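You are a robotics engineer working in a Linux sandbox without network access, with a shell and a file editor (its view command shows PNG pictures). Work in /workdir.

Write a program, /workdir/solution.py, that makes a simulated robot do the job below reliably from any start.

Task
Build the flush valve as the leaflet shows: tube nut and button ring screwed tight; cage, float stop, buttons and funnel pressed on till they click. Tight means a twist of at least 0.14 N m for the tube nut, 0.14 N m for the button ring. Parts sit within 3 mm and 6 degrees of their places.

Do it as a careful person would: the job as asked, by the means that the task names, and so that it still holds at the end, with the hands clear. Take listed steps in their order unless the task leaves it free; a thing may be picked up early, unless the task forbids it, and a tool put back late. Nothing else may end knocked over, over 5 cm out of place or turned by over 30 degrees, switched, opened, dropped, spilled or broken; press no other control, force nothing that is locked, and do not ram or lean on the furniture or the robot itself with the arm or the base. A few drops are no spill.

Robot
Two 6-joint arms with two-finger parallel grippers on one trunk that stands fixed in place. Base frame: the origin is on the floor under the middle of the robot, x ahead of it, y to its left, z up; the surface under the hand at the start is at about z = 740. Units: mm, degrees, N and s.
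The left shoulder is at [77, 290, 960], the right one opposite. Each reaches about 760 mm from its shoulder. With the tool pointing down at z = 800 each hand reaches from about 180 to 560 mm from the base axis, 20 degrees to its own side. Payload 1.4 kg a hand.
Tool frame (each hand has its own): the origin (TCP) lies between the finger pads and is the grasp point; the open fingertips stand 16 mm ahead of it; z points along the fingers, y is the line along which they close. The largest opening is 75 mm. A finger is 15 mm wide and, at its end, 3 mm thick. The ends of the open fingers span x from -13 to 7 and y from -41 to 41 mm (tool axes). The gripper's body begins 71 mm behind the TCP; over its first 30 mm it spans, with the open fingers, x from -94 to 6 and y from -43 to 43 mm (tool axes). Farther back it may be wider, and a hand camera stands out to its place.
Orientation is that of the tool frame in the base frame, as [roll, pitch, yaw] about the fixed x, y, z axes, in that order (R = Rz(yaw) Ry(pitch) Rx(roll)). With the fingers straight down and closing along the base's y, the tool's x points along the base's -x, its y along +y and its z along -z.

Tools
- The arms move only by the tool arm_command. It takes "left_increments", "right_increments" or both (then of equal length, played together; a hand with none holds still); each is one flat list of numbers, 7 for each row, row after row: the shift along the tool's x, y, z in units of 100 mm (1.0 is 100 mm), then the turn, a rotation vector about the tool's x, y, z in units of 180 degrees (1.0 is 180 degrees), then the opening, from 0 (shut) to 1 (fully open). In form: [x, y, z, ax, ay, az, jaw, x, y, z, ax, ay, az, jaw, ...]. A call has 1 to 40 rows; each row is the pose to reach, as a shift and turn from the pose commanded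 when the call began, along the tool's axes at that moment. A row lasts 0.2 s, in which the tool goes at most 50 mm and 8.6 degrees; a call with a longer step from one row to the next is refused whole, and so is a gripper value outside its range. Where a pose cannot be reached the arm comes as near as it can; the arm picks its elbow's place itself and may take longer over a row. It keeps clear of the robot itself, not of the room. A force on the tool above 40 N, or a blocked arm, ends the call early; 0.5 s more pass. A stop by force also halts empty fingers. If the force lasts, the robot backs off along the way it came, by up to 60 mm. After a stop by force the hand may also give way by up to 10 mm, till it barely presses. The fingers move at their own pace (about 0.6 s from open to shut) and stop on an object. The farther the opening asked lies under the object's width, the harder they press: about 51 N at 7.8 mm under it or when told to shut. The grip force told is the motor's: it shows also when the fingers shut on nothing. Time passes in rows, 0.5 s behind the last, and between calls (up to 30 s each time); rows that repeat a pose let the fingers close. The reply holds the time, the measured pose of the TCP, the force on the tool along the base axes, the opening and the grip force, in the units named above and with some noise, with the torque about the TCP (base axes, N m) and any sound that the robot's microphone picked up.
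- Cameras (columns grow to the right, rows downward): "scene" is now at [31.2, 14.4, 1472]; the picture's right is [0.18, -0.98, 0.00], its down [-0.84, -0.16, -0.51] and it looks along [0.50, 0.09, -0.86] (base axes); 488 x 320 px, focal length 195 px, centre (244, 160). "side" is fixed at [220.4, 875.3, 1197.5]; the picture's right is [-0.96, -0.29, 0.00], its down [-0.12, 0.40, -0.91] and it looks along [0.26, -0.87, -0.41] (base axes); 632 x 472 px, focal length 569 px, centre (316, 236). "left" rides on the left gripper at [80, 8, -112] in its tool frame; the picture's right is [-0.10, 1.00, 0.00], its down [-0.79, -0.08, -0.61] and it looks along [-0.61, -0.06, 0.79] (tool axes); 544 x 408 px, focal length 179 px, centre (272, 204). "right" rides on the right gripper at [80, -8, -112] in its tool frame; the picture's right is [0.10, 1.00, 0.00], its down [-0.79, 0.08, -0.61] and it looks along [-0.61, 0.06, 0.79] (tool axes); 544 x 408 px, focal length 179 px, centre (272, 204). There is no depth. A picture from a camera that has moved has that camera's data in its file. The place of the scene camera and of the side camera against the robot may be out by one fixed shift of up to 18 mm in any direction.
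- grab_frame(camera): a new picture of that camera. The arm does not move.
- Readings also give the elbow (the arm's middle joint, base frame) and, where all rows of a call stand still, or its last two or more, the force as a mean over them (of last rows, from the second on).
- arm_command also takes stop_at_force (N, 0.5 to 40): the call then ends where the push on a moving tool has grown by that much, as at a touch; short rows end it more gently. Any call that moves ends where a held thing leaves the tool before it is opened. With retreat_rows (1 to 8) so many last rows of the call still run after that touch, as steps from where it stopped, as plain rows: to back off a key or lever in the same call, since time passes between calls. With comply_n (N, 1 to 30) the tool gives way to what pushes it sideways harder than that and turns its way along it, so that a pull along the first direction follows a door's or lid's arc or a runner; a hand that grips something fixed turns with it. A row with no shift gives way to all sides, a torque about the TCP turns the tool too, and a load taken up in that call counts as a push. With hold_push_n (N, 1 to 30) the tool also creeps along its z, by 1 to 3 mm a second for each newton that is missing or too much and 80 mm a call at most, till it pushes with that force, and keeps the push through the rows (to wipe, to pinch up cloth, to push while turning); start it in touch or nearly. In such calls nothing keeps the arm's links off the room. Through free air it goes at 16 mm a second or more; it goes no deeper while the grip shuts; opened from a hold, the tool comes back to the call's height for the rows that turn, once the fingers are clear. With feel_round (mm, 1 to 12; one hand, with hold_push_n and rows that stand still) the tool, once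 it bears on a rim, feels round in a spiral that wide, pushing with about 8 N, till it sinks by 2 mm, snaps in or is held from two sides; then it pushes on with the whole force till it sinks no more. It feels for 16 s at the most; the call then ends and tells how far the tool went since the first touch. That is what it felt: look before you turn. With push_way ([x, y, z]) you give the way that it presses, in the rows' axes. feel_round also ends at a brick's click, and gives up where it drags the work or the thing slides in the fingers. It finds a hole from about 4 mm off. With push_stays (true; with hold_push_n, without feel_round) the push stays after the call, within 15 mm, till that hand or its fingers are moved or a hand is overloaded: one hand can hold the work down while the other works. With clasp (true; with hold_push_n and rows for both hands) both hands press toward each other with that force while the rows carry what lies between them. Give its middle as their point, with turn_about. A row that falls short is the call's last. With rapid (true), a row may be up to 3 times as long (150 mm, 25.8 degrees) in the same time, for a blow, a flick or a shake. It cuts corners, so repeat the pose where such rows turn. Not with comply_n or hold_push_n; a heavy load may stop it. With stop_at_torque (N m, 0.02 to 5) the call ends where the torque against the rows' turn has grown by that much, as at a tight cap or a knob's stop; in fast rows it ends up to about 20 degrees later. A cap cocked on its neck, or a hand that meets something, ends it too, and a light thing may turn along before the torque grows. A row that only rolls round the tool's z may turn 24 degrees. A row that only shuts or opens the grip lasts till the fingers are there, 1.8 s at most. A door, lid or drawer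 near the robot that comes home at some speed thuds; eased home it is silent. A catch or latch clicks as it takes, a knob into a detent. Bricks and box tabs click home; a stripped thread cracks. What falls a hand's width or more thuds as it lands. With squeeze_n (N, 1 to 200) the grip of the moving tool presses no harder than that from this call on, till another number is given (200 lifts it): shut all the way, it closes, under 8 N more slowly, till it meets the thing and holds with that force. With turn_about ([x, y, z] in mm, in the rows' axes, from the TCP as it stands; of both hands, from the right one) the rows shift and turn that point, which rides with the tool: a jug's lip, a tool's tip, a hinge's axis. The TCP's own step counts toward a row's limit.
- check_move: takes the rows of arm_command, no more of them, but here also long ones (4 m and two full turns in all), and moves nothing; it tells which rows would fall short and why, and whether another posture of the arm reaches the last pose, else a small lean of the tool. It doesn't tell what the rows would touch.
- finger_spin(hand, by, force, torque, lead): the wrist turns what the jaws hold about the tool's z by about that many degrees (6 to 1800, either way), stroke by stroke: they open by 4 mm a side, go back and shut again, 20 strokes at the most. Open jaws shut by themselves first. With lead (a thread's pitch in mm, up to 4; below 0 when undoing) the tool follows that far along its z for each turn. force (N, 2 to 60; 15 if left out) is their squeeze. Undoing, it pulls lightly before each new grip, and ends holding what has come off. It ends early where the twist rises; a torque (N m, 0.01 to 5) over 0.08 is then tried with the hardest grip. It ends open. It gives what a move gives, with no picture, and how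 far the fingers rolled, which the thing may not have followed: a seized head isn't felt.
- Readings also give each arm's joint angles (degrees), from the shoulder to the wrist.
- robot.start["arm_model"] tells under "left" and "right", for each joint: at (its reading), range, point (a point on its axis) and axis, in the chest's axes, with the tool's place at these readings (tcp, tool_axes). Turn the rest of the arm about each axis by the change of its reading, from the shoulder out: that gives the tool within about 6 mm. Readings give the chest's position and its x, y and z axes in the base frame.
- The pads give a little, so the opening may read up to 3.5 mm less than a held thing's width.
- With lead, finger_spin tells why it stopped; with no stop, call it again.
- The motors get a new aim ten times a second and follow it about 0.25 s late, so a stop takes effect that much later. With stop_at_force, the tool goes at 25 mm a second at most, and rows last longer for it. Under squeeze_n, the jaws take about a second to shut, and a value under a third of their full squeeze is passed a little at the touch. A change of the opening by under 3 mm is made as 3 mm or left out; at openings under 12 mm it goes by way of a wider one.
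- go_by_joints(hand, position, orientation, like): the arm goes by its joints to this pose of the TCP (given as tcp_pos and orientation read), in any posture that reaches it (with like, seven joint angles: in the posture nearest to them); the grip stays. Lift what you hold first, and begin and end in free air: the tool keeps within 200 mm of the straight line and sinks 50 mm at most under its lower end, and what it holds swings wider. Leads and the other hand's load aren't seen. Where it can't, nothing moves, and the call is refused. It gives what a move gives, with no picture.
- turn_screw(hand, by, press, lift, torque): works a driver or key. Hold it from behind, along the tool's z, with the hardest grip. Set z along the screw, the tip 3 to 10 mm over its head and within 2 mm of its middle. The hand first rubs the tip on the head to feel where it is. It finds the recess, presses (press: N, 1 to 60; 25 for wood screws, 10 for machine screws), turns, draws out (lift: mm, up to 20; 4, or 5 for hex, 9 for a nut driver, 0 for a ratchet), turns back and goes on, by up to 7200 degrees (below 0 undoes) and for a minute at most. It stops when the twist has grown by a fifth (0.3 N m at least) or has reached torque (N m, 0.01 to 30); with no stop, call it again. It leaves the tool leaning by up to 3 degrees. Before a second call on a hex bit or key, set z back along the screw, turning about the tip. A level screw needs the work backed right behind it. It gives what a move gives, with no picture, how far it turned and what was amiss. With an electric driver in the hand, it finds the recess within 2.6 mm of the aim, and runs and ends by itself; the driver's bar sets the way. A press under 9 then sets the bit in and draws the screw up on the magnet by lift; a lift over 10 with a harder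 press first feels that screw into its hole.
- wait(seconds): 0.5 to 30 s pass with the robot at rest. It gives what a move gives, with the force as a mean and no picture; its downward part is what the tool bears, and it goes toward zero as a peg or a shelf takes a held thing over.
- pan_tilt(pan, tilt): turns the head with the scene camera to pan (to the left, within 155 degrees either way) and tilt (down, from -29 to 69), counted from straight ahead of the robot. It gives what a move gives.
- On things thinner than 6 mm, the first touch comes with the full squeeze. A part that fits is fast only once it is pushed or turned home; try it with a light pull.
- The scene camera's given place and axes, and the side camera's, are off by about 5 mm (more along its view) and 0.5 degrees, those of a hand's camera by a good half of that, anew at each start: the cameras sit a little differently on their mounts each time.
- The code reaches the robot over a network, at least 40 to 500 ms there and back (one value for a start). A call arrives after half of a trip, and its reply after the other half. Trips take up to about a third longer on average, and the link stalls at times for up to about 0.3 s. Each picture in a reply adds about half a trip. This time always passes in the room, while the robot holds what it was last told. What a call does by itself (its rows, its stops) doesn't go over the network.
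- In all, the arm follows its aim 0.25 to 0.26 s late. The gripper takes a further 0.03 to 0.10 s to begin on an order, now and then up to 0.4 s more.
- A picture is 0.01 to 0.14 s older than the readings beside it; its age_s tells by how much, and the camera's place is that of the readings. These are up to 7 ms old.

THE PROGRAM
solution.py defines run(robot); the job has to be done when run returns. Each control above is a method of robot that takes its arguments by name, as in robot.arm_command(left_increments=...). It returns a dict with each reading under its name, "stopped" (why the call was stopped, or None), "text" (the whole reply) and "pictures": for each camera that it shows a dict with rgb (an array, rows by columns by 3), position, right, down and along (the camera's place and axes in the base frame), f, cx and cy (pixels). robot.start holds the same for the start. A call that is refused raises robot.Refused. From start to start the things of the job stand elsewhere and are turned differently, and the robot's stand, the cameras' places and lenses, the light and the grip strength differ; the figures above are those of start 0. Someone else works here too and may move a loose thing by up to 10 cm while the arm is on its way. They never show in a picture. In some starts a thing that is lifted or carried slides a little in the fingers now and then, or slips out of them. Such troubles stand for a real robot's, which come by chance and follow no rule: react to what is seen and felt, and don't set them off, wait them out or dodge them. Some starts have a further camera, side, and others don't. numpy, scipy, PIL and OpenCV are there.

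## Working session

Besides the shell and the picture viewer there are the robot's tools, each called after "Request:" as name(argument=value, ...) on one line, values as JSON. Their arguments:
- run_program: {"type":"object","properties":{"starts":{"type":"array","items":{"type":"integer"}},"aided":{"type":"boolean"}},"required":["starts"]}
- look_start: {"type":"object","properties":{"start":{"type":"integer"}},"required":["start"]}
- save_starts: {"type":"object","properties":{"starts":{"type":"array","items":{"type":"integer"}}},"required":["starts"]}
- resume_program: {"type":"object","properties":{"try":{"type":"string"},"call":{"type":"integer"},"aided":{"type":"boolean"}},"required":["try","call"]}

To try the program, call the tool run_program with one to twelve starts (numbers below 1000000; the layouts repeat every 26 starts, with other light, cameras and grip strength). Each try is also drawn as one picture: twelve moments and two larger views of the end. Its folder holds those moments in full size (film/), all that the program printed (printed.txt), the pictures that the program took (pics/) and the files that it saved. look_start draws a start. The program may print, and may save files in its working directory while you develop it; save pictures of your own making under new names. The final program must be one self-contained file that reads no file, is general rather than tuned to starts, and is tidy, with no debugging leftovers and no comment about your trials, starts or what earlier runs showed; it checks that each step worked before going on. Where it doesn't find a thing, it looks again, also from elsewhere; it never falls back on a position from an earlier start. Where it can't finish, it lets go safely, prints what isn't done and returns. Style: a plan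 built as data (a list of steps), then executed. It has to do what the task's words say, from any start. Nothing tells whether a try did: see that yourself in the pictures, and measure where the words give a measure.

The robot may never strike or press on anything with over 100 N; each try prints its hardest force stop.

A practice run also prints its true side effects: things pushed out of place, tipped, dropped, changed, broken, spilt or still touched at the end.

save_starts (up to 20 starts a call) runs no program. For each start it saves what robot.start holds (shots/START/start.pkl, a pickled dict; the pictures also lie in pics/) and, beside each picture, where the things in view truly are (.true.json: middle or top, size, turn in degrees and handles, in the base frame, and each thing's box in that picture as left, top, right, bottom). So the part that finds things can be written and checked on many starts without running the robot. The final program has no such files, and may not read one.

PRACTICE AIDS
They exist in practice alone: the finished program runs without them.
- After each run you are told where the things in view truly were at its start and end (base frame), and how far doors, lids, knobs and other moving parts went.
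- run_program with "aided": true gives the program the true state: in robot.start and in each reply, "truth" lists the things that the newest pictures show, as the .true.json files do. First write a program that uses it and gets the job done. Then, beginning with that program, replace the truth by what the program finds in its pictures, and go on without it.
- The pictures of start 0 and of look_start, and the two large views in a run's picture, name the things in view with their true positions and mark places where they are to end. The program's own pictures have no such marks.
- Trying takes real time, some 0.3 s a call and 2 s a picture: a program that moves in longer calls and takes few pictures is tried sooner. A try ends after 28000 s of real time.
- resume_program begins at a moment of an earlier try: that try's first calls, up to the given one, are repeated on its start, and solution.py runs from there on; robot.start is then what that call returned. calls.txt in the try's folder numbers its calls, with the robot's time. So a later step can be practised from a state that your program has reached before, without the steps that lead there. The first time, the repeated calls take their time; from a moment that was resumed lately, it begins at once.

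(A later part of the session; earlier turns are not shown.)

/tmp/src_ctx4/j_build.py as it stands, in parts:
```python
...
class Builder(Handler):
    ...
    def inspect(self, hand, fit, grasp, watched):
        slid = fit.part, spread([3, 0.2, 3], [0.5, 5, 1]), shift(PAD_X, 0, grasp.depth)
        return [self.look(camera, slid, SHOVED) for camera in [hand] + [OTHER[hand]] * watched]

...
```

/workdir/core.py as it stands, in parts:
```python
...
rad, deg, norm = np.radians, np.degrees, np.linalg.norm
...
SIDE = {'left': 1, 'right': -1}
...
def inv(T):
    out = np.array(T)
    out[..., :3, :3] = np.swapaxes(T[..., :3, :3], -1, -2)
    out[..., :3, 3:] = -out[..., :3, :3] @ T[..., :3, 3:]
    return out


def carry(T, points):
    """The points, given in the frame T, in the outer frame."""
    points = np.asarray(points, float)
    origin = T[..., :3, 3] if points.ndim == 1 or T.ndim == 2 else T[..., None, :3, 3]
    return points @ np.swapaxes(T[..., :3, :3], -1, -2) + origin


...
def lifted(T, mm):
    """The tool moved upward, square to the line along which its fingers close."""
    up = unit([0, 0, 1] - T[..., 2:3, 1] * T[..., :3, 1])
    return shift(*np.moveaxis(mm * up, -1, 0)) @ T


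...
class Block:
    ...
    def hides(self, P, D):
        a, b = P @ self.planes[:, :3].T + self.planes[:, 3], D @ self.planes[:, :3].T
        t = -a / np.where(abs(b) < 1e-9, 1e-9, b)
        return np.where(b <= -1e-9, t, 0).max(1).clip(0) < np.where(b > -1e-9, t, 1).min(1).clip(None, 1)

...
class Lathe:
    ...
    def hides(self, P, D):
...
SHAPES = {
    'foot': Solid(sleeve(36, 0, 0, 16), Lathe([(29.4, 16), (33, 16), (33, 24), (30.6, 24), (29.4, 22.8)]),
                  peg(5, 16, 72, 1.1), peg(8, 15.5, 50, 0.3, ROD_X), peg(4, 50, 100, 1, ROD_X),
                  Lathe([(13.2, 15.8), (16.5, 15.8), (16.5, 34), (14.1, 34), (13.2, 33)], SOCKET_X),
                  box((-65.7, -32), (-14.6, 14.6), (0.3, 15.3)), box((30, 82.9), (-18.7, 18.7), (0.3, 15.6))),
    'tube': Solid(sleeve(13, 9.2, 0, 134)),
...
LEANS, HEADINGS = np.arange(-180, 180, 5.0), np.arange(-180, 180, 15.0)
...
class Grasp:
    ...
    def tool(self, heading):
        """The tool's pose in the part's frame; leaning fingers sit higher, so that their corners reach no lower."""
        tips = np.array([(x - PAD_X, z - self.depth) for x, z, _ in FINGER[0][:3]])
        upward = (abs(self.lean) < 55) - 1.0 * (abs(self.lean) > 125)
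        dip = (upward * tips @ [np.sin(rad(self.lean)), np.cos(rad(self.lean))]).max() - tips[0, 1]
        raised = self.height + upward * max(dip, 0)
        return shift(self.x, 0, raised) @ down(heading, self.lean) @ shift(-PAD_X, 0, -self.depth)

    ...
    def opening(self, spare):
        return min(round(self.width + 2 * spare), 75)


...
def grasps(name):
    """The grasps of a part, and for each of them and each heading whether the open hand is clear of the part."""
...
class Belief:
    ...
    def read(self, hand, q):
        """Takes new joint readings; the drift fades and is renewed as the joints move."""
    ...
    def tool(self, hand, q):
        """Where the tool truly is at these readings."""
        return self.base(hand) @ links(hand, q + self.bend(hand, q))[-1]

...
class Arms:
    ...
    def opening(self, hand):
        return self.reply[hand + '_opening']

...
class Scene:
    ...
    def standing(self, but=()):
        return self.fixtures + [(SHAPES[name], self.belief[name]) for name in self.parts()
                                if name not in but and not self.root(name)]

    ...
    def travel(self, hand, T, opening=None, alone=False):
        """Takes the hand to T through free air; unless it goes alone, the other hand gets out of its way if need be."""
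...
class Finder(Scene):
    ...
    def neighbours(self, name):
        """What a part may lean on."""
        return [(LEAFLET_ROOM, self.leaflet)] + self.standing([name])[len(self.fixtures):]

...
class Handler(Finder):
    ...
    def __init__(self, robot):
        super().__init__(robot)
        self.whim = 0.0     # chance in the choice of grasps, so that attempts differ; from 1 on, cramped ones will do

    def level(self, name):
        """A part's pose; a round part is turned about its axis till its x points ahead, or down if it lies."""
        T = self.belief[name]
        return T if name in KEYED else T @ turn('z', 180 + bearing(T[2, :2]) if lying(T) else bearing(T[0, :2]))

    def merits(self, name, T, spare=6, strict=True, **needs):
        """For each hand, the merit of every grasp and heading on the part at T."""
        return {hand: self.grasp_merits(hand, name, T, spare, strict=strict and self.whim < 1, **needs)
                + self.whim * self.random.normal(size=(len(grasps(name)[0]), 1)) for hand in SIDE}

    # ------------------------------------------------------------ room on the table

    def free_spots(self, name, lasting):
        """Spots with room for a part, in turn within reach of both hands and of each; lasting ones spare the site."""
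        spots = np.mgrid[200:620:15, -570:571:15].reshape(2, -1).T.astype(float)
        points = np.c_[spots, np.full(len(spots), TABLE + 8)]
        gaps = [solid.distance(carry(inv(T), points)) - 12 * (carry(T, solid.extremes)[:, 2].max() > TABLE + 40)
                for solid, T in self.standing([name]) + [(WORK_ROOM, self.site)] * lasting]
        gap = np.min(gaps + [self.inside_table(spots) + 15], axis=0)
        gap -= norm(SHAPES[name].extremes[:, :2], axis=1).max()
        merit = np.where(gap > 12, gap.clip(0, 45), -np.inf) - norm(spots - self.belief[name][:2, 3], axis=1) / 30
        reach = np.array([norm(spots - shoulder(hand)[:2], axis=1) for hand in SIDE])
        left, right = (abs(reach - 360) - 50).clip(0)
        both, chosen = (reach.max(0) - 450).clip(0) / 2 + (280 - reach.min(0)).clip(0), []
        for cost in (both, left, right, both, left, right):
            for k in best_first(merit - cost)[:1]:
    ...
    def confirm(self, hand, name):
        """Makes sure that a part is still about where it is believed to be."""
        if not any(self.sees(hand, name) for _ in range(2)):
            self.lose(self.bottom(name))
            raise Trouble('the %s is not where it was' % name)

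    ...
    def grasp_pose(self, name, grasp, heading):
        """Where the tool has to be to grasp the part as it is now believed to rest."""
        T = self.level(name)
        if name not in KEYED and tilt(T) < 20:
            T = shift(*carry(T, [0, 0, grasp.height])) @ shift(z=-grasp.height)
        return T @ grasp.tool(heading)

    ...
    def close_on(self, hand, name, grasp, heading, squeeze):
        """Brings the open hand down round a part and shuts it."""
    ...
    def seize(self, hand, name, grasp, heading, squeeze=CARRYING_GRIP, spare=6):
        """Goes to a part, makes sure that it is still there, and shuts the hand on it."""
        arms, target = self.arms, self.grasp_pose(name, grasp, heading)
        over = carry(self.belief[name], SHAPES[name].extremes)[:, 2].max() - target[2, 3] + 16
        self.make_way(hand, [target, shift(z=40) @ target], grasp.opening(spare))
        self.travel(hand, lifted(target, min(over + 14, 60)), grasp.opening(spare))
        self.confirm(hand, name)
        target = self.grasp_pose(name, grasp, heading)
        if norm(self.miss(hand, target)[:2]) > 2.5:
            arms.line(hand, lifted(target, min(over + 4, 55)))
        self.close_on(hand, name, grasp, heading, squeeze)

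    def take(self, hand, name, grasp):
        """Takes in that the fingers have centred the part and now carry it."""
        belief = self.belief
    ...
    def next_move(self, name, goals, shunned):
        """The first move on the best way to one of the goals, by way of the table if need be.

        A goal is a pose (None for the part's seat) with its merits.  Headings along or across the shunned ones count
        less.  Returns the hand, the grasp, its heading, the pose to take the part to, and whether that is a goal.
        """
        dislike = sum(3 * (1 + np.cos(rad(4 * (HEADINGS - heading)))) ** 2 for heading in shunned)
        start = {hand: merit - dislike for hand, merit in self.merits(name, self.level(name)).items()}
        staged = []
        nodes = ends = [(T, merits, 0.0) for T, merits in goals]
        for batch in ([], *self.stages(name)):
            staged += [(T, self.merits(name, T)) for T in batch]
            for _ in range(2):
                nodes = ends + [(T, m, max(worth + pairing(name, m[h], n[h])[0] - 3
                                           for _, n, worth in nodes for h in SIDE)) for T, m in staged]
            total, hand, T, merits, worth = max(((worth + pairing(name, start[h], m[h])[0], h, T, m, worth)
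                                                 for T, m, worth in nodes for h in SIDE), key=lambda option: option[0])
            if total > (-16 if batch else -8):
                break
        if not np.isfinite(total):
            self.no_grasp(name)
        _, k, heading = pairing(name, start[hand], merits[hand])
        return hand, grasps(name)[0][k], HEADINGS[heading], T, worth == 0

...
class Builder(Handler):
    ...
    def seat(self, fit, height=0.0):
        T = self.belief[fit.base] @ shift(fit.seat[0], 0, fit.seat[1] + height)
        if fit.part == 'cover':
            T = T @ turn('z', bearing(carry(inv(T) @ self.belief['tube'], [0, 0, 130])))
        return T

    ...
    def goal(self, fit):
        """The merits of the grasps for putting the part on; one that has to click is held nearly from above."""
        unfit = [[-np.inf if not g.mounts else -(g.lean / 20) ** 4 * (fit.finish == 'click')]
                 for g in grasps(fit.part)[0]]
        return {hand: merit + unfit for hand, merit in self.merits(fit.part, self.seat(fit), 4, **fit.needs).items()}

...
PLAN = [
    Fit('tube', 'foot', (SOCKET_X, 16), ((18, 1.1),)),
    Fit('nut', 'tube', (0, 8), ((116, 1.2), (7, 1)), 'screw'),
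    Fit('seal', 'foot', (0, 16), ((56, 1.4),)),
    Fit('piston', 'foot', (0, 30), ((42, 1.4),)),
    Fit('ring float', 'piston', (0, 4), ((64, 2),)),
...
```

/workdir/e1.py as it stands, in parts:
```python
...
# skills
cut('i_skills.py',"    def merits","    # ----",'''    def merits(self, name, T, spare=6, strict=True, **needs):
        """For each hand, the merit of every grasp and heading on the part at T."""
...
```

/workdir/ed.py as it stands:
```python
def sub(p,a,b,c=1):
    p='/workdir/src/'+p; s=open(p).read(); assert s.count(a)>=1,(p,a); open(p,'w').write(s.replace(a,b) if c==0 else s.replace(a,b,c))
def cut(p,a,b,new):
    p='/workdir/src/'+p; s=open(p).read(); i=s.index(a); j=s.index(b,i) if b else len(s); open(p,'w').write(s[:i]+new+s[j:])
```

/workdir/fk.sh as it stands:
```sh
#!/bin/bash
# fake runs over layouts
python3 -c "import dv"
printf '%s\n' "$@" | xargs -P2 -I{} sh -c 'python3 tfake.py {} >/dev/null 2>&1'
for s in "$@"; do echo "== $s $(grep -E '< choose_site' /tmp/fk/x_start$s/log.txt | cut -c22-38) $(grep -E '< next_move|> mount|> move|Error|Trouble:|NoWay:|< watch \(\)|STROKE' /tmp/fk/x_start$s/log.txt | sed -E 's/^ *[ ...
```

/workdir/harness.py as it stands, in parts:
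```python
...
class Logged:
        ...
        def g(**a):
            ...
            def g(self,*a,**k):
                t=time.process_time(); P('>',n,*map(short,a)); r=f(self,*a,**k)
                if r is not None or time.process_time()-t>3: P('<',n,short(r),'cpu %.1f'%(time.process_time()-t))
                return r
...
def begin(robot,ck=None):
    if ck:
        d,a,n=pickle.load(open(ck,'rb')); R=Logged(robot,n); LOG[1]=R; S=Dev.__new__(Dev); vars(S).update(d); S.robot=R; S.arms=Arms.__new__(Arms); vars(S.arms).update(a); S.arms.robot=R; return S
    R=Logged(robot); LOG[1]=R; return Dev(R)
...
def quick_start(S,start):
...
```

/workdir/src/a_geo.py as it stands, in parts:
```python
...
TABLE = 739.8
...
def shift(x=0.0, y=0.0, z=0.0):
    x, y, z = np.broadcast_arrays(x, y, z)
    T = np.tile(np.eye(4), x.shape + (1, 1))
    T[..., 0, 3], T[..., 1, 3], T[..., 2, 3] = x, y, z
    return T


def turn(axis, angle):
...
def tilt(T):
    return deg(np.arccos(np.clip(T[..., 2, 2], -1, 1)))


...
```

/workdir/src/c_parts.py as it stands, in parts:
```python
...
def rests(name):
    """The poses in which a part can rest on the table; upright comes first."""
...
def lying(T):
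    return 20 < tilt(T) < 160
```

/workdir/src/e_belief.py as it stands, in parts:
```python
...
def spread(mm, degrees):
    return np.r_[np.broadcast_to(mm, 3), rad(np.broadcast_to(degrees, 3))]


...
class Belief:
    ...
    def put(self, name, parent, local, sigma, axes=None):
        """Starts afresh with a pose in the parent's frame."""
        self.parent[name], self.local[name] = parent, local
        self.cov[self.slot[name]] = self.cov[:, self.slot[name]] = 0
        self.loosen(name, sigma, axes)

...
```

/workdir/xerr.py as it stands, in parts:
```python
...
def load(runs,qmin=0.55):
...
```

```bash
cd /workdir && nproc && ls shots | tr '\n' ' ' && time ./fk.sh 16 2 > /tmp/plan_probe.txt; cat /tmp/plan_probe.txt; (./fk.sh $(seq 0 25) > plans_v2.txt 2>&1; echo done)
```

```text
2
0 1 10 104 108 109 11 12 13 14 15 16 17 18 19 2 20 21 22 23 24 25 26 27 28 29 3 30 31 32 33 34 35 36 37 38 39 4 5 6 7 8 9 == 16 T(325,45,740;yaw  |seal  r0T |foot  r35T |tube r30 |nut r-30 STROKE left G(h9.5 l-30) ((90.0), (-15.0)) |seal l-15 |piston l25 |ring float l10 |cage l55T l5 |side float l0 |float stop l5 |cover r40 |button ring r10 STROKE left G(h9.5 l5) ((15.0), (-135.0)) |small button r90T r-40 |large button r10 |funnel r15 
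== 2 T(325,-45,740;yaw |small button l-90T |foot  l15T |tube r20 |nut r-30 STROKE right G(h9.5 l-25) ((30.0), (-90.0)) |seal r-15 |piston l0 |ring float r-30 |cage l55T r10 |side float l-15 |float stop l10 |cover r10 |button ring r5 STROKE right G(h9.5 l5) ((135.0), (-15.0)) |small button l-85T l-40 |large button r10 |funnel r10 
Still running in the background as job /tmp/bash_jobs.1000/dfe27e51bc32 (pid 4913).
real	1m14.217s
user	2m1.514s
sys	0m0.419s
```

```bash
cd /workdir && python3 - <<'E'
from ed import *
sub('i_skills.py', """        self.whim = 0.0     # chance in the choice of grasps, so that attempts differ; from 1 on, cramped ones will do
""", """        self.whim = 0.0     # chance in the choice of grasps, so that attempts differ; from 1 on, cramped ones will do
        self.failed = []    # the poses at which a hand has not got hold of its part
""")
sub('i_skills.py', """size=(len(grasps(name)[0]), 1)) for hand in SIDE}
""", """size=(len(grasps(name)[0]), 1)) for hand in SIDE}

    def loose_merits(self, name, T):
        \"\"\"The merits for a part on the table; a grasp counts less if it has failed or if its camera's view is barred.\"\"\"
        solid, merits = SHAPES[name], self.merits(name, T)
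        points = carry(T, solid.middle + np.r_[np.eye(3), -np.eye(3)] * np.ptp(solid.extremes, axis=0) / 3)
        tools = T @ np.array([grasp.tool(HEADINGS) for grasp in grasps(name)[0]])
        for hand, merit in merits.items():
            usable = np.isfinite(merit)
            eyes = carry(tools[usable], self.belief.local[hand + ' camera'][:3, 3])
            hidden = np.any([[other.hides(carry(inv(S), eyes), point) for point in carry(inv(S), points)]
                             for other, S in self.standing([name])], axis=0).mean(0)
            changes = [inv(F) @ tools[usable] for F in self.failed]
            failures = sum((norm(C[:, :3, 3], axis=1) < 25) & (C.diagonal(0, 1, 2)[:, :3].min(1) > 0.9) for C in changes)
            merit[usable] -= 18 * (hidden - 1 / 3).clip(0) + 4 * failures
        return merits
""")
sub('i_skills.py', """        self.travel(hand, lifted(target, min(over + 14, 60)), grasp.opening(spare))
        self.confirm(hand, name)
""", """        self.failed.append(target)
        self.travel(hand, lifted(target, min(over + 14, 60)), grasp.opening(spare))
        self.confirm(hand, name)
""")
sub('i_skills.py', """        self.close_on(hand, name, grasp, heading, squeeze)

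    def take""", """        self.close_on(hand, name, grasp, heading, squeeze)
        self.failed.pop()

    def take""")
sub('i_skills.py', "merit in self.merits(name, self.level(name)).items()}", "merit in self.loose_merits(name, self.level(name)).items()}")
sub('i_skills.py', "staged += [(T, self.merits(name, T)) for T in batch]", "staged += [(T, self.loose_merits(name, T)) for T in batch]")
E
python3 -c "import dv" && diff sol_v2.py core.py; awk 'length>120' core.py | wc -l; awk 'length>120' core.py; grep -n "self.fixtures" core.py | head; grep -n "def tilt" -A4 core.py; grep -n "^def inv" -A6 core.py
```

```text
1902a1903
>         self.failed = []    # the poses at which a hand has not got hold of its part
1913a1915,1929
>     def loose_merits(self, name, T):
>         """The merits for a part on the table; a grasp counts less if it has failed or if its camera's view is barred."""
>         solid, merits = SHAPES[name], self.merits(name, T)
>         points = carry(T, solid.middle + np.r_[np.eye(3), -np.eye(3)] * np.ptp(solid.extremes, axis=0) / 3)
>         tools = T @ np.array([grasp.tool(HEADINGS) for grasp in grasps(name)[0]])
>         for hand, merit in merits.items():
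>             usable = np.isfinite(merit)
>             eyes = carry(tools[usable], self.belief.local[hand + ' camera'][:3, 3])
>             hidden = np.any([[other.hides(carry(inv(S), eyes), point) for point in carry(inv(S), points)]
>                              for other, S in self.standing([name])], axis=0).mean(0)
>             changes = [inv(F) @ tools[usable] for F in self.failed]
>             failures = sum((norm(C[:, :3, 3], axis=1) < 25) & (C.diagonal(0, 1, 2)[:, :3].min(1) > 0.9) for C in changes)
>             merit[usable] -= 18 * (hidden - 1 / 3).clip(0) + 4 * failures
>         return merits
> 
2021a2038
>         self.failed.append(target)
2027a2045
>         self.failed.pop()
2167c2185
<         start = {hand: merit - dislike for hand, merit in self.merits(name, self.level(name)).items()}
---
>         start = {hand: merit - dislike for hand, merit in self.loose_merits(name, self.level(name)).items()}
2171c2189
<             staged += [(T, self.merits(name, T)) for T in batch]
---
>             staged += [(T, self.loose_merits(name, T)) for T in batch]
2
        """The merits for a part on the table; a grasp counts less if it has failed or if its camera's view is barred."""
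            failures = sum((norm(C[:, :3, 3], axis=1) < 25) & (C.diagonal(0, 1, 2)[:, :3].min(1) > 0.9) for C in changes)
1184:        self.fixtures, self.table, self.leaflet, self.site = [], None, None, None
1216:        return self.fixtures + [(SHAPES[name], self.belief[name]) for name in self.parts()
1660:        return [(LEAFLET_ROOM, self.leaflet)] + self.standing([name])[len(self.fixtures):]
1735:        self.fixtures = [(UNSEEN, shift(z=TABLE + height)) for height in sorted(heights)[-1:]]
1737:            self.fixtures += [(WALLS, self.table), (LEAFLET_ROOM, self.leaflet)]
1977:                        and clearance(WORK_ROOM, site[None], self.fixtures)[0] > 0):
91:def tilt(T):
92-    return deg(np.arccos(np.clip(T[..., 2, 2], -1, 1)))
93-
94-
95-def down(heading, lean):
50:def inv(T):
51-    out = np.array(T)
52-    out[..., :3, :3] = np.swapaxes(T[..., :3, :3], -1, -2)
53-    out[..., :3, 3:] = -out[..., :3, :3] @ T[..., :3, 3:]
54-    return out
55-
56-
```

```bash
cd /workdir && python3 - <<'E'
from ed import *
sub('i_skills.py', "a grasp counts less if it has failed or if its camera's view is barred.", "a grasp counts less if it has failed, or if the part is hidden.")
sub('i_skills.py', "for other, S in self.standing([name])], axis=0).mean(0)", "for other, S in self.neighbours(name)], axis=0).mean(0)")
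sub('i_skills.py', """            changes = [inv(F) @ tools[usable] for F in self.failed]
            failures = sum((norm(C[:, :3, 3], axis=1) < 25) & (C.diagonal(0, 1, 2)[:, :3].min(1) > 0.9) for C in changes)
""", """            failures = sum((norm(change[:, :3, 3], axis=1) < 25) & (change.diagonal(0, 1, 2).min(1) > 0.9)
                           for change in (inv(F) @ tools[usable] for F in self.failed))
""")
sub('i_skills.py', "# the poses at which a hand has not got hold of its part", "# the poses that a hand has gone for without getting hold of its part")
E
python3 -c "import dv"; awk 'length>120' core.py | wc -l; cat > t64.py <<'E'
"""start 146 after the ring: which grasp is chosen for the lying small button behind the funnel, and for the flipped one"""
import sys,os; sys.path.insert(0,'/workdir'); os.makedirs('/tmp/fk/x_start16',exist_ok=True); os.chdir('/tmp/fk/x_start16')
from harness import *
import inspect; print(inspect.getsource(begin)[:1500]); print(open('/workdir/exp_all.py').read())
E
python3 t64.py
```

```text
0
def begin(robot,ck=None):
    if ck:
        d,a,n=pickle.load(open(ck,'rb')); R=Logged(robot,n); LOG[1]=R; S=Dev.__new__(Dev); vars(S).update(d); S.robot=R; S.arms=Arms.__new__(Arms); vars(S.arms).update(a); S.arms.robot=R; return S
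    R=Logged(robot); LOG[1]=R; return Dev(R)

import sys; sys.path.insert(0,'/workdir')
from harness import *
N=13
def run(robot):
    S=begin(robot); B=S.belief
    try:
        quick_start(S,number()%26)
        rest(S,0,True)
    except Exception: S.save('fail'); P(traceback.format_exc()); print(traceback.format_exc()[-200:])
```

```bash
cd /workdir && grep -n "def quick_start" -A22 harness.py | cut -c1-260; python3 - <<'E'
import json,glob
for n in (1001,):
    pass
import os
C={int(l.split()[0]):(float(l.split()[1]),l.split()[3]) for l in open('runs/046_start146/calls.txt')}
A=sorted((int(os.path.basename(f).split('_')[0]),f) for f in glob.glob('runs/046_start146/pics/*.png') if not os.path.basename(f).startswith('000'))
F={g:f for g,(_,f) in zip([n for n in C if C[n][1]=='grab_frame'],A)}
for n in (1001,1013,1017): print(n,F[n],json.load(open(F[n][:-3]+'json')))
E
```

```text
97:def quick_start(S,start):
98-    B=S.belief
99-    for n,t in tab.truth(start).items():
100-        if n in NAME: B.put(NAME[n],None,truepose(t),spread([1,1,.1],[.1,.1,1]) if t['tilt']<45 else spread([1,1,.5],[2,2,2]))
101-    for h in SIDE: P('cal',S.calibrate(h,Picture(S.robot.start['pictures'][h])))
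102-    for h in SIDE: S.travel(h,PARK[h])
103-    S.robot.pan_tilt(pan=0,tilt=58)
104-    S.table,S.leaflet,sc=find_furniture(S.frame('scene')); S.furnish()
105-    for n in SHAPES: S.trust[n]=SURE+.9
106-    for h in SIDE:
107-        s=SIDE[h]
108-        for x,y,z,hd,ln in [(300,280,940,-10,0),(400,60,940,-10,25)]:
109-            S.travel(h,shift(x,y*s,z)@down(hd*s,ln)); pic=S.shoot(h); P('cal',S.calibrate(h,pic),B.local[h+' camera'][:3,3]); S.study(pic,h)
110-        S.park(h)
111-def why(S,hand,q):
112-    """gap per solid/obstacle"""
113-    q=np.atleast_2d(q); names=['tips','body','cam']+[n for n in S.parts() if S.root(n)==hand]+['upper','fore','wrist']
114-    obs=list(zip(['wall','leaflet']+[n for n in S.parts() if not S.root(n)],S.standing()))+[('trunk',(TRUNK,np.eye(4)))]+[('other%d'%k,o) for k,o in enumerate(S.other_arm(hand))]
115-    out=[]
116-    for n,(s,T) in zip(names,S.arm_solids(hand,q)):
117-        for m,o in obs:
118-            if m=='trunk' and n in('upper','fore','wrist'): continue
119-            g=clearance(s,T,[o]).min()
1001 runs/046_start146/pics/1061_right.png {'position': [463.2, -445.7, 914.2], 'right': [-0.9921, -0.1145, -0.0529], 'down': [-0.1242, 0.8139, 0.5676], 'along': [-0.0219, 0.5695, -0.8217], 'f': 179.2, 'cx': 272.0, 'cy': 204.0, 'age_s': 0.038}
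1013 runs/046_start146/pics/1073_right.png {'position': [456.6, -222.1, 794.4], 'right': [0.9966, 0.0692, -0.0441], 'down': [0.0441, -0.0008, 0.999], 'along': [0.069, -0.9976, -0.0038], 'f': 179.2, 'cx': 272.0, 'cy': 204.0, 'age_s': 0.043}
1017 runs/046_start146/pics/1077_right.png {'position': [449.8, -222.1, 766.5], 'right': [0.9968, 0.0651, -0.0456], 'down': [0.0458, -0.0001, 0.999], 'along': [0.065, -0.9979, -0.0031], 'f': 179.2, 'cx': 272.0, 'cy': 204.0, 'age_s': 0.047}
```

```bash
cd /workdir && sed -e '$d' tfake.py > t64.py && cat >> t64.py <<'E'
S=begin(F(st)); quick_start(S,st); B=S.belief
B.put('foot',None,shift(328,61,TABLE)@turn('z',86),spread(.5,.5)); S.site=B['foot']
for f in PLAN[:10]: B.put(f.part,f.base,shift(f.seat[0],0,f.seat[1]),spread(.2,.2))
fit=PLAN[10]; name='small button'
def eye(h,g,hd,T): return carry(T@g.tool(hd),B.local[h+' camera'][:3,3]).round()
lie=[R for R in rests(name) if lying(R)][0]; flip=[R for R in rests(name) if tilt(R)>170][0]
new=type(S).loose_merits
for label,T in [('lying %d'%y,shift(470,-357)@turn('z',y)@lie) for y in (90,-90,60,120)]+[('flipped',shift(475,-356)@flip)]:
    B.put(name,None,T,spread(.5,.5))
    for ver in ('old','new','new+failed'):
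        type(S).loose_merits=(lambda s,n,T: s.merits(n,T)) if ver=='old' else new
        t0=time.process_time(); h,g,hd,U,last=S.next_move(name,[(None,S.goal(fit))],[])
        print(label,ver,h,'lean',g.lean,'heading',hd,'eye',eye(h,g,hd,S.level(name)),'->',None if U is None else (U[:3,3].round(),U[:3,2].round(2)),'%.1fs'%(time.process_time()-t0),file=sys.__stdout__)
        S.failed=[S.grasp_pose(name,g,hd)] if ver=='new' else []
E
python3 t64.py 16 2>&1 | tail -20
```

```text
lying -90 new+failed right lean 70.0 heading 0.0 eye [ 465. -326.  894.] -> (array([ 462., -368.,  747.]), array([-0.71, -0.71,  0.  ])) 2.7s
lying 60 old right lean 95.0 heading 0.0 eye [ 429. -437.  866.] -> (array([ 455., -384.,  747.]), array([0., 1., 0.])) 2.3s
lying 60 new right lean -95.0 heading -180.0 eye [ 503. -291.  880.] -> (array([ 462., -368.,  747.]), array([-0.71, -0.71,  0.  ])) 2.6s
lying 60 new+failed right lean -95.0 heading -180.0 eye [ 503. -291.  880.] -> (array([ 462., -368.,  747.]), array([-0.71, -0.71,  0.  ])) 2.6s
lying 120 old right lean -40.0 heading -180.0 eye [ 389. -226.  766.] -> None 2.4s
lying 120 new right lean -40.0 heading -180.0 eye [ 389. -226.  766.] -> None 2.7s
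lying 120 new+failed right lean -40.0 heading -180.0 eye [ 389. -226.  766.] -> None 2.6s
Traceback (most recent call last):
  File "/workdir/t64.py", line 43, in <module>
    t0=time.process_time(); h,g,hd,U,last=S.next_move(name,[(None,S.goal(fit))],[])
                                          ~~~~~~~~~~~^^^^^^^^^^^^^^^^^^^^^^^^^^^^^^
  File "/workdir/harness.py", line 47, in g
    t=time.process_time(); P('>',n,*map(short,a)); r=f(self,*a,**k)
                                                     ~^^^^^^^^^^^^^
  File "/workdir/core.py", line 2198, in next_move
    self.no_grasp(name)
    ~~~~~~~~~~~~~^^^^^^
  File "/workdir/core.py", line 2176, in no_grasp
    raise Trouble('no grasp brings the %s nearer to its place' % name)
core.Trouble: no grasp brings the small button nearer to its place
```

```bash
cd /workdir && sed -i "s/+\[('flipped',shift(475,-356)@flip)\]//" t64.py && python3 t64.py 16 2>&1 | tail -14; grep -n "UPSIDE_DOWN_GRIPS =" -A3 core.py
```

```text
lying 90 old right lean -40.0 heading -180.0 eye [ 465. -203.  766.] -> None 2.6s
lying 90 new right lean -90.0 heading -180.0 eye [ 465. -272.  874.] -> (array([ 462., -368.,  747.]), array([-0.71, -0.71,  0.  ])) 2.7s
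lying 90 new+failed right lean -60.0 heading -180.0 eye [ 465. -220.  816.] -> (array([305., -66., 747.]), array([-0., -1.,  0.])) 2.7s
lying -90 old right lean -90.0 heading -180.0 eye [ 475. -442.  874.] -> (array([ 462., -368.,  747.]), array([-0.71, -0.71,  0.  ])) 2.3s
lying -90 new right lean -90.0 heading -180.0 eye [ 475. -442.  874.] -> (array([ 462., -368.,  747.]), array([-0.71, -0.71,  0.  ])) 2.7s
lying -90 new+failed right lean 70.0 heading 0.0 eye [ 465. -326.  894.] -> (array([ 462., -368.,  747.]), array([-0.71, -0.71,  0.  ])) 2.7s
lying 60 old right lean 95.0 heading 0.0 eye [ 429. -437.  866.] -> (array([ 455., -384.,  747.]), array([0., 1., 0.])) 2.4s
lying 60 new right lean -95.0 heading -180.0 eye [ 503. -291.  880.] -> (array([ 462., -368.,  747.]), array([-0.71, -0.71,  0.  ])) 2.7s
lying 60 new+failed right lean -95.0 heading -180.0 eye [ 503. -291.  880.] -> (array([ 462., -368.,  747.]), array([-0.71, -0.71,  0.  ])) 2.7s
lying 120 old right lean -40.0 heading -180.0 eye [ 389. -226.  766.] -> None 2.3s
lying 120 new right lean -40.0 heading -180.0 eye [ 389. -226.  766.] -> None 2.7s
lying 120 new+failed right lean -40.0 heading -180.0 eye [ 389. -226.  766.] -> None 2.7s
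472:UPSIDE_DOWN_GRIPS = {'nut': (5.5, 41.8, 9), 'seal': (1.9, 47.8, 9), 'piston': (2, 44, 7), 'float stop': (7, 15.8, 10),
473-                     'large button': (7, 20.8, 10), 'small button': (7, 14.8, 10), 'funnel': (7, 32.8, 9)}
474-LEANS, HEADINGS = np.arange(-180, 180, 5.0), np.arange(-180, 180, 15.0)
475-PAD_X = 1.5
```

```bash
cd /workdir && (./fk.sh $(seq 0 25) > plans_v3.txt 2>&1; echo done)
```

```text
Still running in the background as job /tmp/bash_jobs.1000/1c6a786408cc (pid 5422).
```

```bash
cd /workdir && python3 - <<'E'
a=open('plans_v2.txt').read().splitlines(); b=open('plans_v3.txt').read().splitlines(); print(len(a),len(b))
for x,y in zip(a,b):
    X,Y=x.split('|'),y.split('|')
    d=[(p.strip(),q.strip()) for p,q in zip(X,Y) if p!=q]
    print(X[0][:6],len(X),len(Y),'Trouble' in x or 'Error' in x,'Trouble' in y or 'Error' in y,[(p[:60],q[:60]) for p,q in d])
E
```

```text
26 26
== 0 T 16 16 False False []
== 1 T 16 16 False False []
== 2 T 16 16 False False []
== 3 T 16 16 False False []
== 4 T 16 16 False False []
== 5 T 15 15 False False []
== 6 T 16 16 False False []
== 7 T 16 16 False False []
== 8 T 16 16 False False []
== 9 T 16 16 False False []
== 10  16 16 False False []
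== 11  17 17 False False []
== 12  17 17 False False []
== 13  15 15 False False []
== 14  16 16 False False []
== 15  17 17 False False []
== 16  16 16 False False [('small button r90T r-40', 'small button r105T l-40')]
== 17  15 15 False False []
== 18  16 16 False False []
== 19  17 17 False False []
== 20  16 16 False False []
== 21  17 17 False False []
== 22  15 15 False False []
== 23  17 17 False False []
== 24  17 17 False False []
== 25  18 18 False False []
```

```bash
cd /workdir && cp core.py sol_v3.py && cp core.py solution.py && rm -rf src_v3 && cp -r src src_v3 && python3 -m py_compile solution.py && (python3 -m pyflakes solution.py 2>/dev/null; true) && df -h . | tail -1
```

```text
/dev/vda        252G   20G   62G  25% /
```

Request:
run_program(starts=[172,158,159,151,152,153,160])

```text
start 172: the program ran to its end; ended at 2093 s after 1336 calls; force stops 0; side effects: none; picture: runs/047_start172/film.png
truly, at the start (base frame, mm): valve foot middle [566.0, -59.0, 790.0], turned -91.0 degrees; valve seal middle [313.0, -8.0, 747.0], turned 174.0 degrees; valve piston middle [601.0, 108.0, 774.0], turned 168.0 degrees; ring float middle [472.0, 128.0, 755.0], turned 70.0 degrees; overflow tube middle [635.0, -242.0, 807.0], turned -76.0 degrees; side float middle [394.0, 307.0, 754.0], turned -145.0 degrees; valve cover middle [695.0, -396.0, 755.0], turned -77.0 degrees; tube nut middle [429.0, -210.0, 747.0], turned 8.0 degrees; valve cage middle [504.0, 239.0, 768.0], turned 173.0 degrees; float stop middle [405.0, 407.0, 748.0], turned -131.0 degrees; button ring middle [436.0, -465.0, 747.0], turned 136.0 degrees; large flush button middle [389.0, -344.0, 749.0], turned 149.0 degrees; small flush button middle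 [475.0, -356.0, 747.0], turned -177.0 degrees; overflow funnel middle [463.0, -289.0, 753.0], turned 127.0 degrees
truly, at the end (base frame, mm): valve foot middle [332.0, 59.0, 790.0], turned 94.0 degrees; valve seal middle [333.0, 50.0, 763.0], turned -64.0 degrees; valve piston middle [332.0, 51.0, 804.0], turned 93.0 degrees; ring float middle [332.0, 51.0, 789.0], turned -13.0 degrees; overflow tube middle [328.0, 114.0, 823.0], turned -52.0 degrees; side float middle [336.0, 1.0, 804.0], turned 90.0 degrees; valve cover middle [423.0, -325.0, 754.0], turned -90.0 degrees; tube nut middle [328.0, 114.0, 772.0], turned 73.0 degrees; valve cage middle [332.0, 50.0, 806.0], turned 34.0 degrees; float stop middle [336.0, 1.0, 837.0], turned 71.0 degrees; button ring middle [436.0, -465.0, 747.0], turned 136.0 degrees; large flush button middle [387.0, -344.0, 749.0], turned 145.0 degrees; small flush button middle [475.0, -356.0, 747.0], turned -177.0 degrees; overflow funnel middle [337.0, -201.0, 753.0], turned 21.0 degrees
The nut is tight at 0.57 N m.
The cage has clicked.
The float stop has clicked.
Trouble: the cover is not where it was
Trouble: cannot find the cover
Trouble: cannot find the cover
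Trouble: cannot find the cover
Trouble: cannot find the cover
Trouble: the cover is not where it was
Trouble: the right hand does not get round the cover
Trouble: the cover is not where it was
Trouble: the cover is not where it was
Trouble: the cover is not where it was
Not done: cover, button ring, small button, large button, funnel

start 158: the program ran to its end; ended at 1518 s after 1106 calls; force stops 0; side effects: none; picture: runs/047_start158/film.png
truly, at the start (base frame, mm): valve foot middle [501.0, 58.0, 790.0], turned 161.0 degrees; valve seal middle [329.0, 111.0, 747.0], turned 176.0 degrees; valve piston middle [504.0, 245.0, 774.0], turned 106.0 degrees; ring float middle [606.0, -109.0, 755.0], turned 48.0 degrees; overflow tube middle [543.0, -123.0, 807.0], turned -74.0 degrees; side float middle [376.0, 245.0, 754.0], turned 76.0 degrees; valve cover middle [343.0, -351.0, 755.0], turned -148.0 degrees; tube nut middle [522.0, -46.0, 747.0], turned 155.0 degrees; valve cage middle [335.0, 493.0, 768.0], turned -157.0 degrees; float stop middle [353.0, 186.0, 748.0], turned 99.0 degrees; button ring middle [500.0, -395.0, 747.0], turned 57.0 degrees; large flush button middle [496.0, -106.0, 749.0], turned -70.0 degrees; small flush button middle [320.0, -51.0, 747.0], turned -19.0 degrees; overflow funnel middle [538.0, -195.0, 753.0], turned 26.0 degrees
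truly, at the end (base frame, mm): valve foot middle [339.0, -44.0, 790.0], turned -93.0 degrees; valve seal middle [340.0, -35.0, 763.0], turned 25.0 degrees; valve piston middle [339.0, -35.0, 804.0], turned 46.0 degrees; ring float middle [339.0, -35.0, 789.0], turned 79.0 degrees; overflow tube middle [336.0, -99.0, 823.0], turned -144.0 degrees; side float middle [343.0, 15.0, 804.0], turned 55.0 degrees; valve cover middle [338.0, -62.0, 864.0], turned -93.0 degrees; tube nut middle [335.0, -99.0, 772.0], turned -62.0 degrees; valve cage middle [339.0, -35.0, 806.0], turned 86.0 degrees; float stop middle [342.0, 15.0, 837.0], turned 80.0 degrees; button ring middle [339.0, -35.0, 870.0], turned 135.0 degrees; large flush button middle [340.0, -25.0, 880.0], turned -28.0 degrees; small flush button middle [339.0, -47.0, 880.0], turned 73.0 degrees; overflow funnel middle [335.0, -99.0, 891.0], turned 95.0 degrees
The nut is tight at 0.39 N m.
The cage has clicked.
The float stop has clicked.
The button ring is tight at 0.35 N m.
The small button has clicked.
The large button has clicked.
The funnel has clicked.
The valve is built.

start 159: the program ran to its end; ended at 1871 s after 1293 calls; force stops 0; side effects: none; picture: runs/047_start159/film.png
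truly, at the start (base frame, mm): valve foot middle [502.0, -67.0, 790.0], turned 93.0 degrees; valve seal middle [384.0, -82.0, 747.0], turned 175.0 degrees; valve piston middle [369.0, 361.0, 774.0], turned -18.0 degrees; ring float middle [424.0, 111.0, 755.0], turned 176.0 degrees; overflow tube middle [648.0, -126.0, 807.0], turned -84.0 degrees; side float middle [403.0, 50.0, 754.0], turned -101.0 degrees; valve cover middle [484.0, -453.0, 755.0], turned 52.0 degrees; tube nut middle [633.0, 3.0, 747.0], turned -98.0 degrees; valve cage middle [549.0, 126.0, 768.0], turned -170.0 degrees; float stop middle [721.0, 278.0, 748.0], turned -64.0 degrees; button ring middle [394.0, -179.0, 747.0], turned 67.0 degrees; large flush button middle [675.0, -274.0, 749.0], turned -42.0 degrees; small flush button middle [404.0, 5.0, 747.0], turned 26.0 degrees; overflow funnel middle [503.0, -242.0, 753.0], turned -29.0 degrees
truly, at the end (base frame, mm): valve foot middle [361.0, -120.0, 790.0], turned -102.0 degrees; valve seal middle [364.0, -111.0, 763.0], turned 110.0 degrees; valve piston middle [363.0, -111.0, 804.0], turned -63.0 degrees; ring float middle [364.0, -111.0, 789.0], turned -161.0 degrees; overflow tube middle [350.0, -174.0, 823.0], turned -12.0 degrees; side float middle [374.0, -63.0, 804.0], turned 30.0 degrees; valve cover middle [357.0, -137.0, 864.0], turned -103.0 degrees; tube nut middle [349.0, -174.0, 772.0], turned -92.0 degrees; valve cage middle [363.0, -112.0, 806.0], turned -6.0 degrees; float stop middle [373.0, -63.0, 837.0], turned -129.0 degrees; button ring middle [363.0, -111.0, 870.0], turned 60.0 degrees; large flush button middle [366.0, -101.0, 880.0], turned 32.0 degrees; small flush button middle [361.0, -123.0, 880.0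], turned 51.0 degrees; overflow funnel middle [349.0, -174.0, 891.0], turned -30.0 degrees
The nut is tight at 0.44 N m.
The cage has clicked.
The float stop has clicked.
The button ring is tight at 0.35 N m.
The small button has clicked.
The large button has clicked.
The funnel has clicked.
The valve is built.

start 151: the program ran to its end; ended at 1593 s after 1240 calls; force stops 0; side effects: none; picture: runs/047_start151/film.png
truly, at the start (base frame, mm): valve foot middle [459.0, 70.0, 790.0], turned 104.0 degrees; valve seal middle [414.0, 221.0, 747.0], turned 62.0 degrees; valve piston middle [485.0, 444.0, 774.0], turned 57.0 degrees; ring float middle [329.0, 47.0, 755.0], turned 146.0 degrees; overflow tube middle [568.0, -26.0, 807.0], turned -119.0 degrees; side float middle [512.0, 253.0, 754.0], turned -77.0 degrees; valve cover middle [337.0, -192.0, 755.0], turned 90.0 degrees; tube nut middle [258.0, -237.0, 747.0], turned 41.0 degrees; valve cage middle [373.0, 405.0, 768.0], turned 70.0 degrees; float stop middle [416.0, 334.0, 748.0], turned -50.0 degrees; button ring middle [353.0, -308.0, 747.0], turned 60.0 degrees; large flush button middle [363.0, -11.0, 749.0], turned 174.0 degrees; small flush button middle [422.0, -89.0, 747.0], turned 61.0 degrees; overflow funnel middle [549.0, -277.0, 753.0], turned 104.0 degrees; leaflet middle [738.0, -15.0, 873.0], turned -93.0 degrees
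truly, at the end (base frame, mm): valve foot middle [343.0, 55.0, 790.0], turned 83.0 degrees; valve seal middle [343.0, 46.0, 763.0], turned 131.0 degrees; valve piston middle [342.0, 47.0, 804.0], turned -108.0 degrees; ring float middle [342.0, 47.0, 789.0], turned -140.0 degrees; overflow tube middle [350.0, 110.0, 823.0], turned -161.0 degrees; side float middle [336.0, -3.0, 804.0], turned 95.0 degrees; valve cover middle [346.0, 73.0, 864.0], turned 83.0 degrees; tube nut middle [350.0, 110.0, 772.0], turned -71.0 degrees; valve cage middle [342.0, 46.0, 806.0], turned -36.0 degrees; float stop middle [336.0, -3.0, 837.0], turned 164.0 degrees; button ring middle [343.0, 46.0, 870.0], turned 67.0 degrees; large flush button middle [342.0, 36.0, 880.0], turned 130.0 degrees; small flush button middle [344.0, 58.0, 880.0], turned -48.0 degrees; overflow funnel middle [350.0, 110.0, 891.0], turned -50.0 degrees
The nut is tight at 0.31 N m.
The cage has clicked.
The float stop has clicked.
The button ring is tight at 0.40 N m.
The small button has clicked.
The large button has clicked.
The funnel has clicked.
The valve is built.

start 152: the program ran to its end; ended at 1671 s after 1233 calls; force stops 0; side effects: none; picture: runs/047_start152/film.png
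truly, at the start (base frame, mm): valve foot middle [401.0, 263.0, 790.0], turned -68.0 degrees; valve seal middle [547.0, 265.0, 747.0], turned 16.0 degrees; valve piston middle [627.0, 259.0, 774.0], turned -148.0 degrees; ring float middle [576.0, 396.0, 755.0], turned 17.0 degrees; overflow tube middle [518.0, -11.0, 807.0], turned -69.0 degrees; side float middle [559.0, 464.0, 754.0], turned -34.0 degrees; valve cover middle [517.0, -334.0, 755.0], turned -76.0 degrees; tube nut middle [550.0, 76.0, 747.0], turned -71.0 degrees; valve cage middle [734.0, 363.0, 768.0], turned 157.0 degrees; float stop middle [406.0, 403.0, 748.0], turned -173.0 degrees; button ring middle [439.0, -138.0, 747.0], turned 153.0 degrees; large flush button middle [446.0, 58.0, 749.0], turned 40.0 degrees; small flush button middle [504.0, -187.0, 747.0], turned -176.0 degrees; overflow funnel middle [666.0, 140.0, 753.0], turned -106.0 degrees
truly, at the end (base frame, mm): valve foot middle [376.0, 189.0, 790.0], turned 86.0 degrees; valve seal middle [375.0, 181.0, 763.0], turned 121.0 degrees; valve piston middle [376.0, 180.0, 804.0], turned -86.0 degrees; ring float middle [377.0, 180.0, 789.0], turned -97.0 degrees; overflow tube middle [380.0, 244.0, 823.0], turned -129.0 degrees; side float middle [372.0, 130.0, 804.0], turned -44.0 degrees; valve cover middle [377.0, 207.0, 864.0], turned 88.0 degrees; tube nut middle [380.0, 244.0, 772.0], turned -62.0 degrees; valve cage middle [376.0, 180.0, 806.0], turned -155.0 degrees; float stop middle [372.0, 130.0, 837.0], turned -20.0 degrees; button ring middle [376.0, 180.0, 870.0], turned 163.0 degrees; large flush button middle [376.0, 170.0, 880.0], turned 89.0 degrees; small flush button middle [377.0, 192.0, 880.0], turned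 -112.0 degrees; overflow funnel middle [380.0, 244.0, 891.0], turned -140.0 degrees
The nut is tight at 0.36 N m.
The cage has clicked.
The float stop has clicked.
The button ring is tight at 0.39 N m.
The small button has clicked.
The large button has clicked.
The funnel has clicked.
The valve is built.

start 153: the program ran to its end; ended at 1723 s after 1123 calls; force stops 0; side effects: none; picture: runs/047_start153/film.png
truly, at the start (base frame, mm): valve foot middle [562.0, -182.0, 790.0], turned 37.0 degrees; valve seal middle [663.0, -6.0, 747.0], turned 120.0 degrees; valve piston middle [695.0, 256.0, 774.0], turned 103.0 degrees; ring float middle [579.0, 202.0, 755.0], turned -107.0 degrees; overflow tube middle [446.0, -295.0, 807.0], turned -150.0 degrees; side float middle [500.0, -43.0, 754.0], turned 62.0 degrees; valve cover middle [454.0, -136.0, 755.0], turned -148.0 degrees; tube nut middle [419.0, 38.0, 747.0], turned -114.0 degrees; valve cage middle [527.0, 60.0, 768.0], turned -158.0 degrees; float stop middle [572.0, -46.0, 748.0], turned 84.0 degrees; button ring middle [293.0, -206.0, 747.0], turned -37.0 degrees; large flush button middle [494.0, -282.0, 749.0], turned -132.0 degrees; small flush button middle [338.0, -11.0, 747.0], turned 130.0 degrees; overflow funnel middle [321.0, -335.0, 753.0], turned -40.0 degrees; leaflet middle [766.0, -284.0, 873.0], turned -131.0 degrees
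truly, at the end (base frame, mm): valve foot middle [315.0, -100.0, 790.0], turned -102.0 degrees; valve seal middle [317.0, -91.0, 763.0], turned 49.0 degrees; valve piston middle [316.0, -91.0, 804.0], turned 13.0 degrees; ring float middle [317.0, -90.0, 789.0], turned 110.0 degrees; overflow tube middle [303.0, -153.0, 823.0], turned -119.0 degrees; side float middle [326.0, -42.0, 804.0], turned 18.0 degrees; valve cover middle [312.0, -117.0, 864.0], turned -102.0 degrees; tube nut middle [303.0, -153.0, 772.0], turned 6.0 degrees; valve cage middle [317.0, -91.0, 806.0], turned -40.0 degrees; float stop middle [327.0, -42.0, 837.0], turned -76.0 degrees; button ring middle [317.0, -91.0, 870.0], turned 174.0 degrees; large flush button middle [319.0, -81.0, 880.0], turned -6.0 degrees; small flush button middle [314.0, -103.0, 880.0], turned -55.0 degrees; overflow funnel middle [303.0, -153.0, 891.0], turned -119.0 degrees
The nut is tight at 0.49 N m.
The cage has clicked.
The float stop has clicked.
The button ring is tight at 0.36 N m.
The small button has clicked.
The large button has clicked.
The funnel has clicked.
The valve is built.

start 160: the program ran to its end; ended at 2175 s after 1410 calls; force stops 0; side effects: none; picture: runs/047_start160/film.png
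truly, at the start (base frame, mm): valve foot middle [483.0, 337.0, 790.0], turned -88.0 degrees; valve seal middle [261.0, 14.0, 747.0], turned -24.0 degrees; valve piston middle [353.0, 227.0, 774.0], turned 78.0 degrees; ring float middle [468.0, 13.0, 755.0], turned -15.0 degrees; overflow tube middle [466.0, -152.0, 807.0], turned -57.0 degrees; side float middle [620.0, 308.0, 754.0], turned 163.0 degrees; valve cover middle [341.0, -97.0, 755.0], turned -166.0 degrees; tube nut middle [336.0, -363.0, 747.0], turned 164.0 degrees; valve cage middle [350.0, 321.0, 768.0], turned -107.0 degrees; float stop middle [465.0, 81.0, 748.0], turned 170.0 degrees; button ring middle [462.0, -227.0, 747.0], turned 32.0 degrees; large flush button middle [529.0, -103.0, 749.0], turned -143.0 degrees; small flush button middle [511.0, -294.0, 747.0], turned 48.0 degrees; overflow funnel middle [371.0, -252.0, 753.0], turned 130.0 degrees
truly, at the end (base frame, mm): valve foot middle [314.0, 50.0, 790.0], turned 86.0 degrees; valve seal middle [314.0, 41.0, 763.0], turned 124.0 degrees; valve piston middle [314.0, 41.0, 804.0], turned -84.0 degrees; ring float middle [314.0, 41.0, 789.0], turned -53.0 degrees; overflow tube middle [318.0, 105.0, 823.0], turned -71.0 degrees; side float middle [311.0, -9.0, 804.0], turned -86.0 degrees; valve cover middle [316.0, 67.0, 864.0], turned 86.0 degrees; tube nut middle [318.0, 105.0, 772.0], turned 45.0 degrees; valve cage middle [314.0, 41.0, 806.0], turned 20.0 degrees; float stop middle [310.0, -9.0, 837.0], turned 109.0 degrees; button ring middle [314.0, 41.0, 870.0], turned 66.0 degrees; large flush button middle [313.0, 31.0, 880.0], turned -2.0 degrees; small flush button middle [315.0, 53.0, 880.0], turned -39.0 degrees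; overflow funnel middle [318.0, 105.0, 891.0], turned -117.0 degrees
The nut is tight at 0.42 N m.
Trouble: the cage is not where it was
The cage has clicked.
The float stop has clicked.
The button ring is tight at 0.38 N m.
The small button has clicked.
The large button has clicked.
The funnel has clicked.
The valve is built.
```

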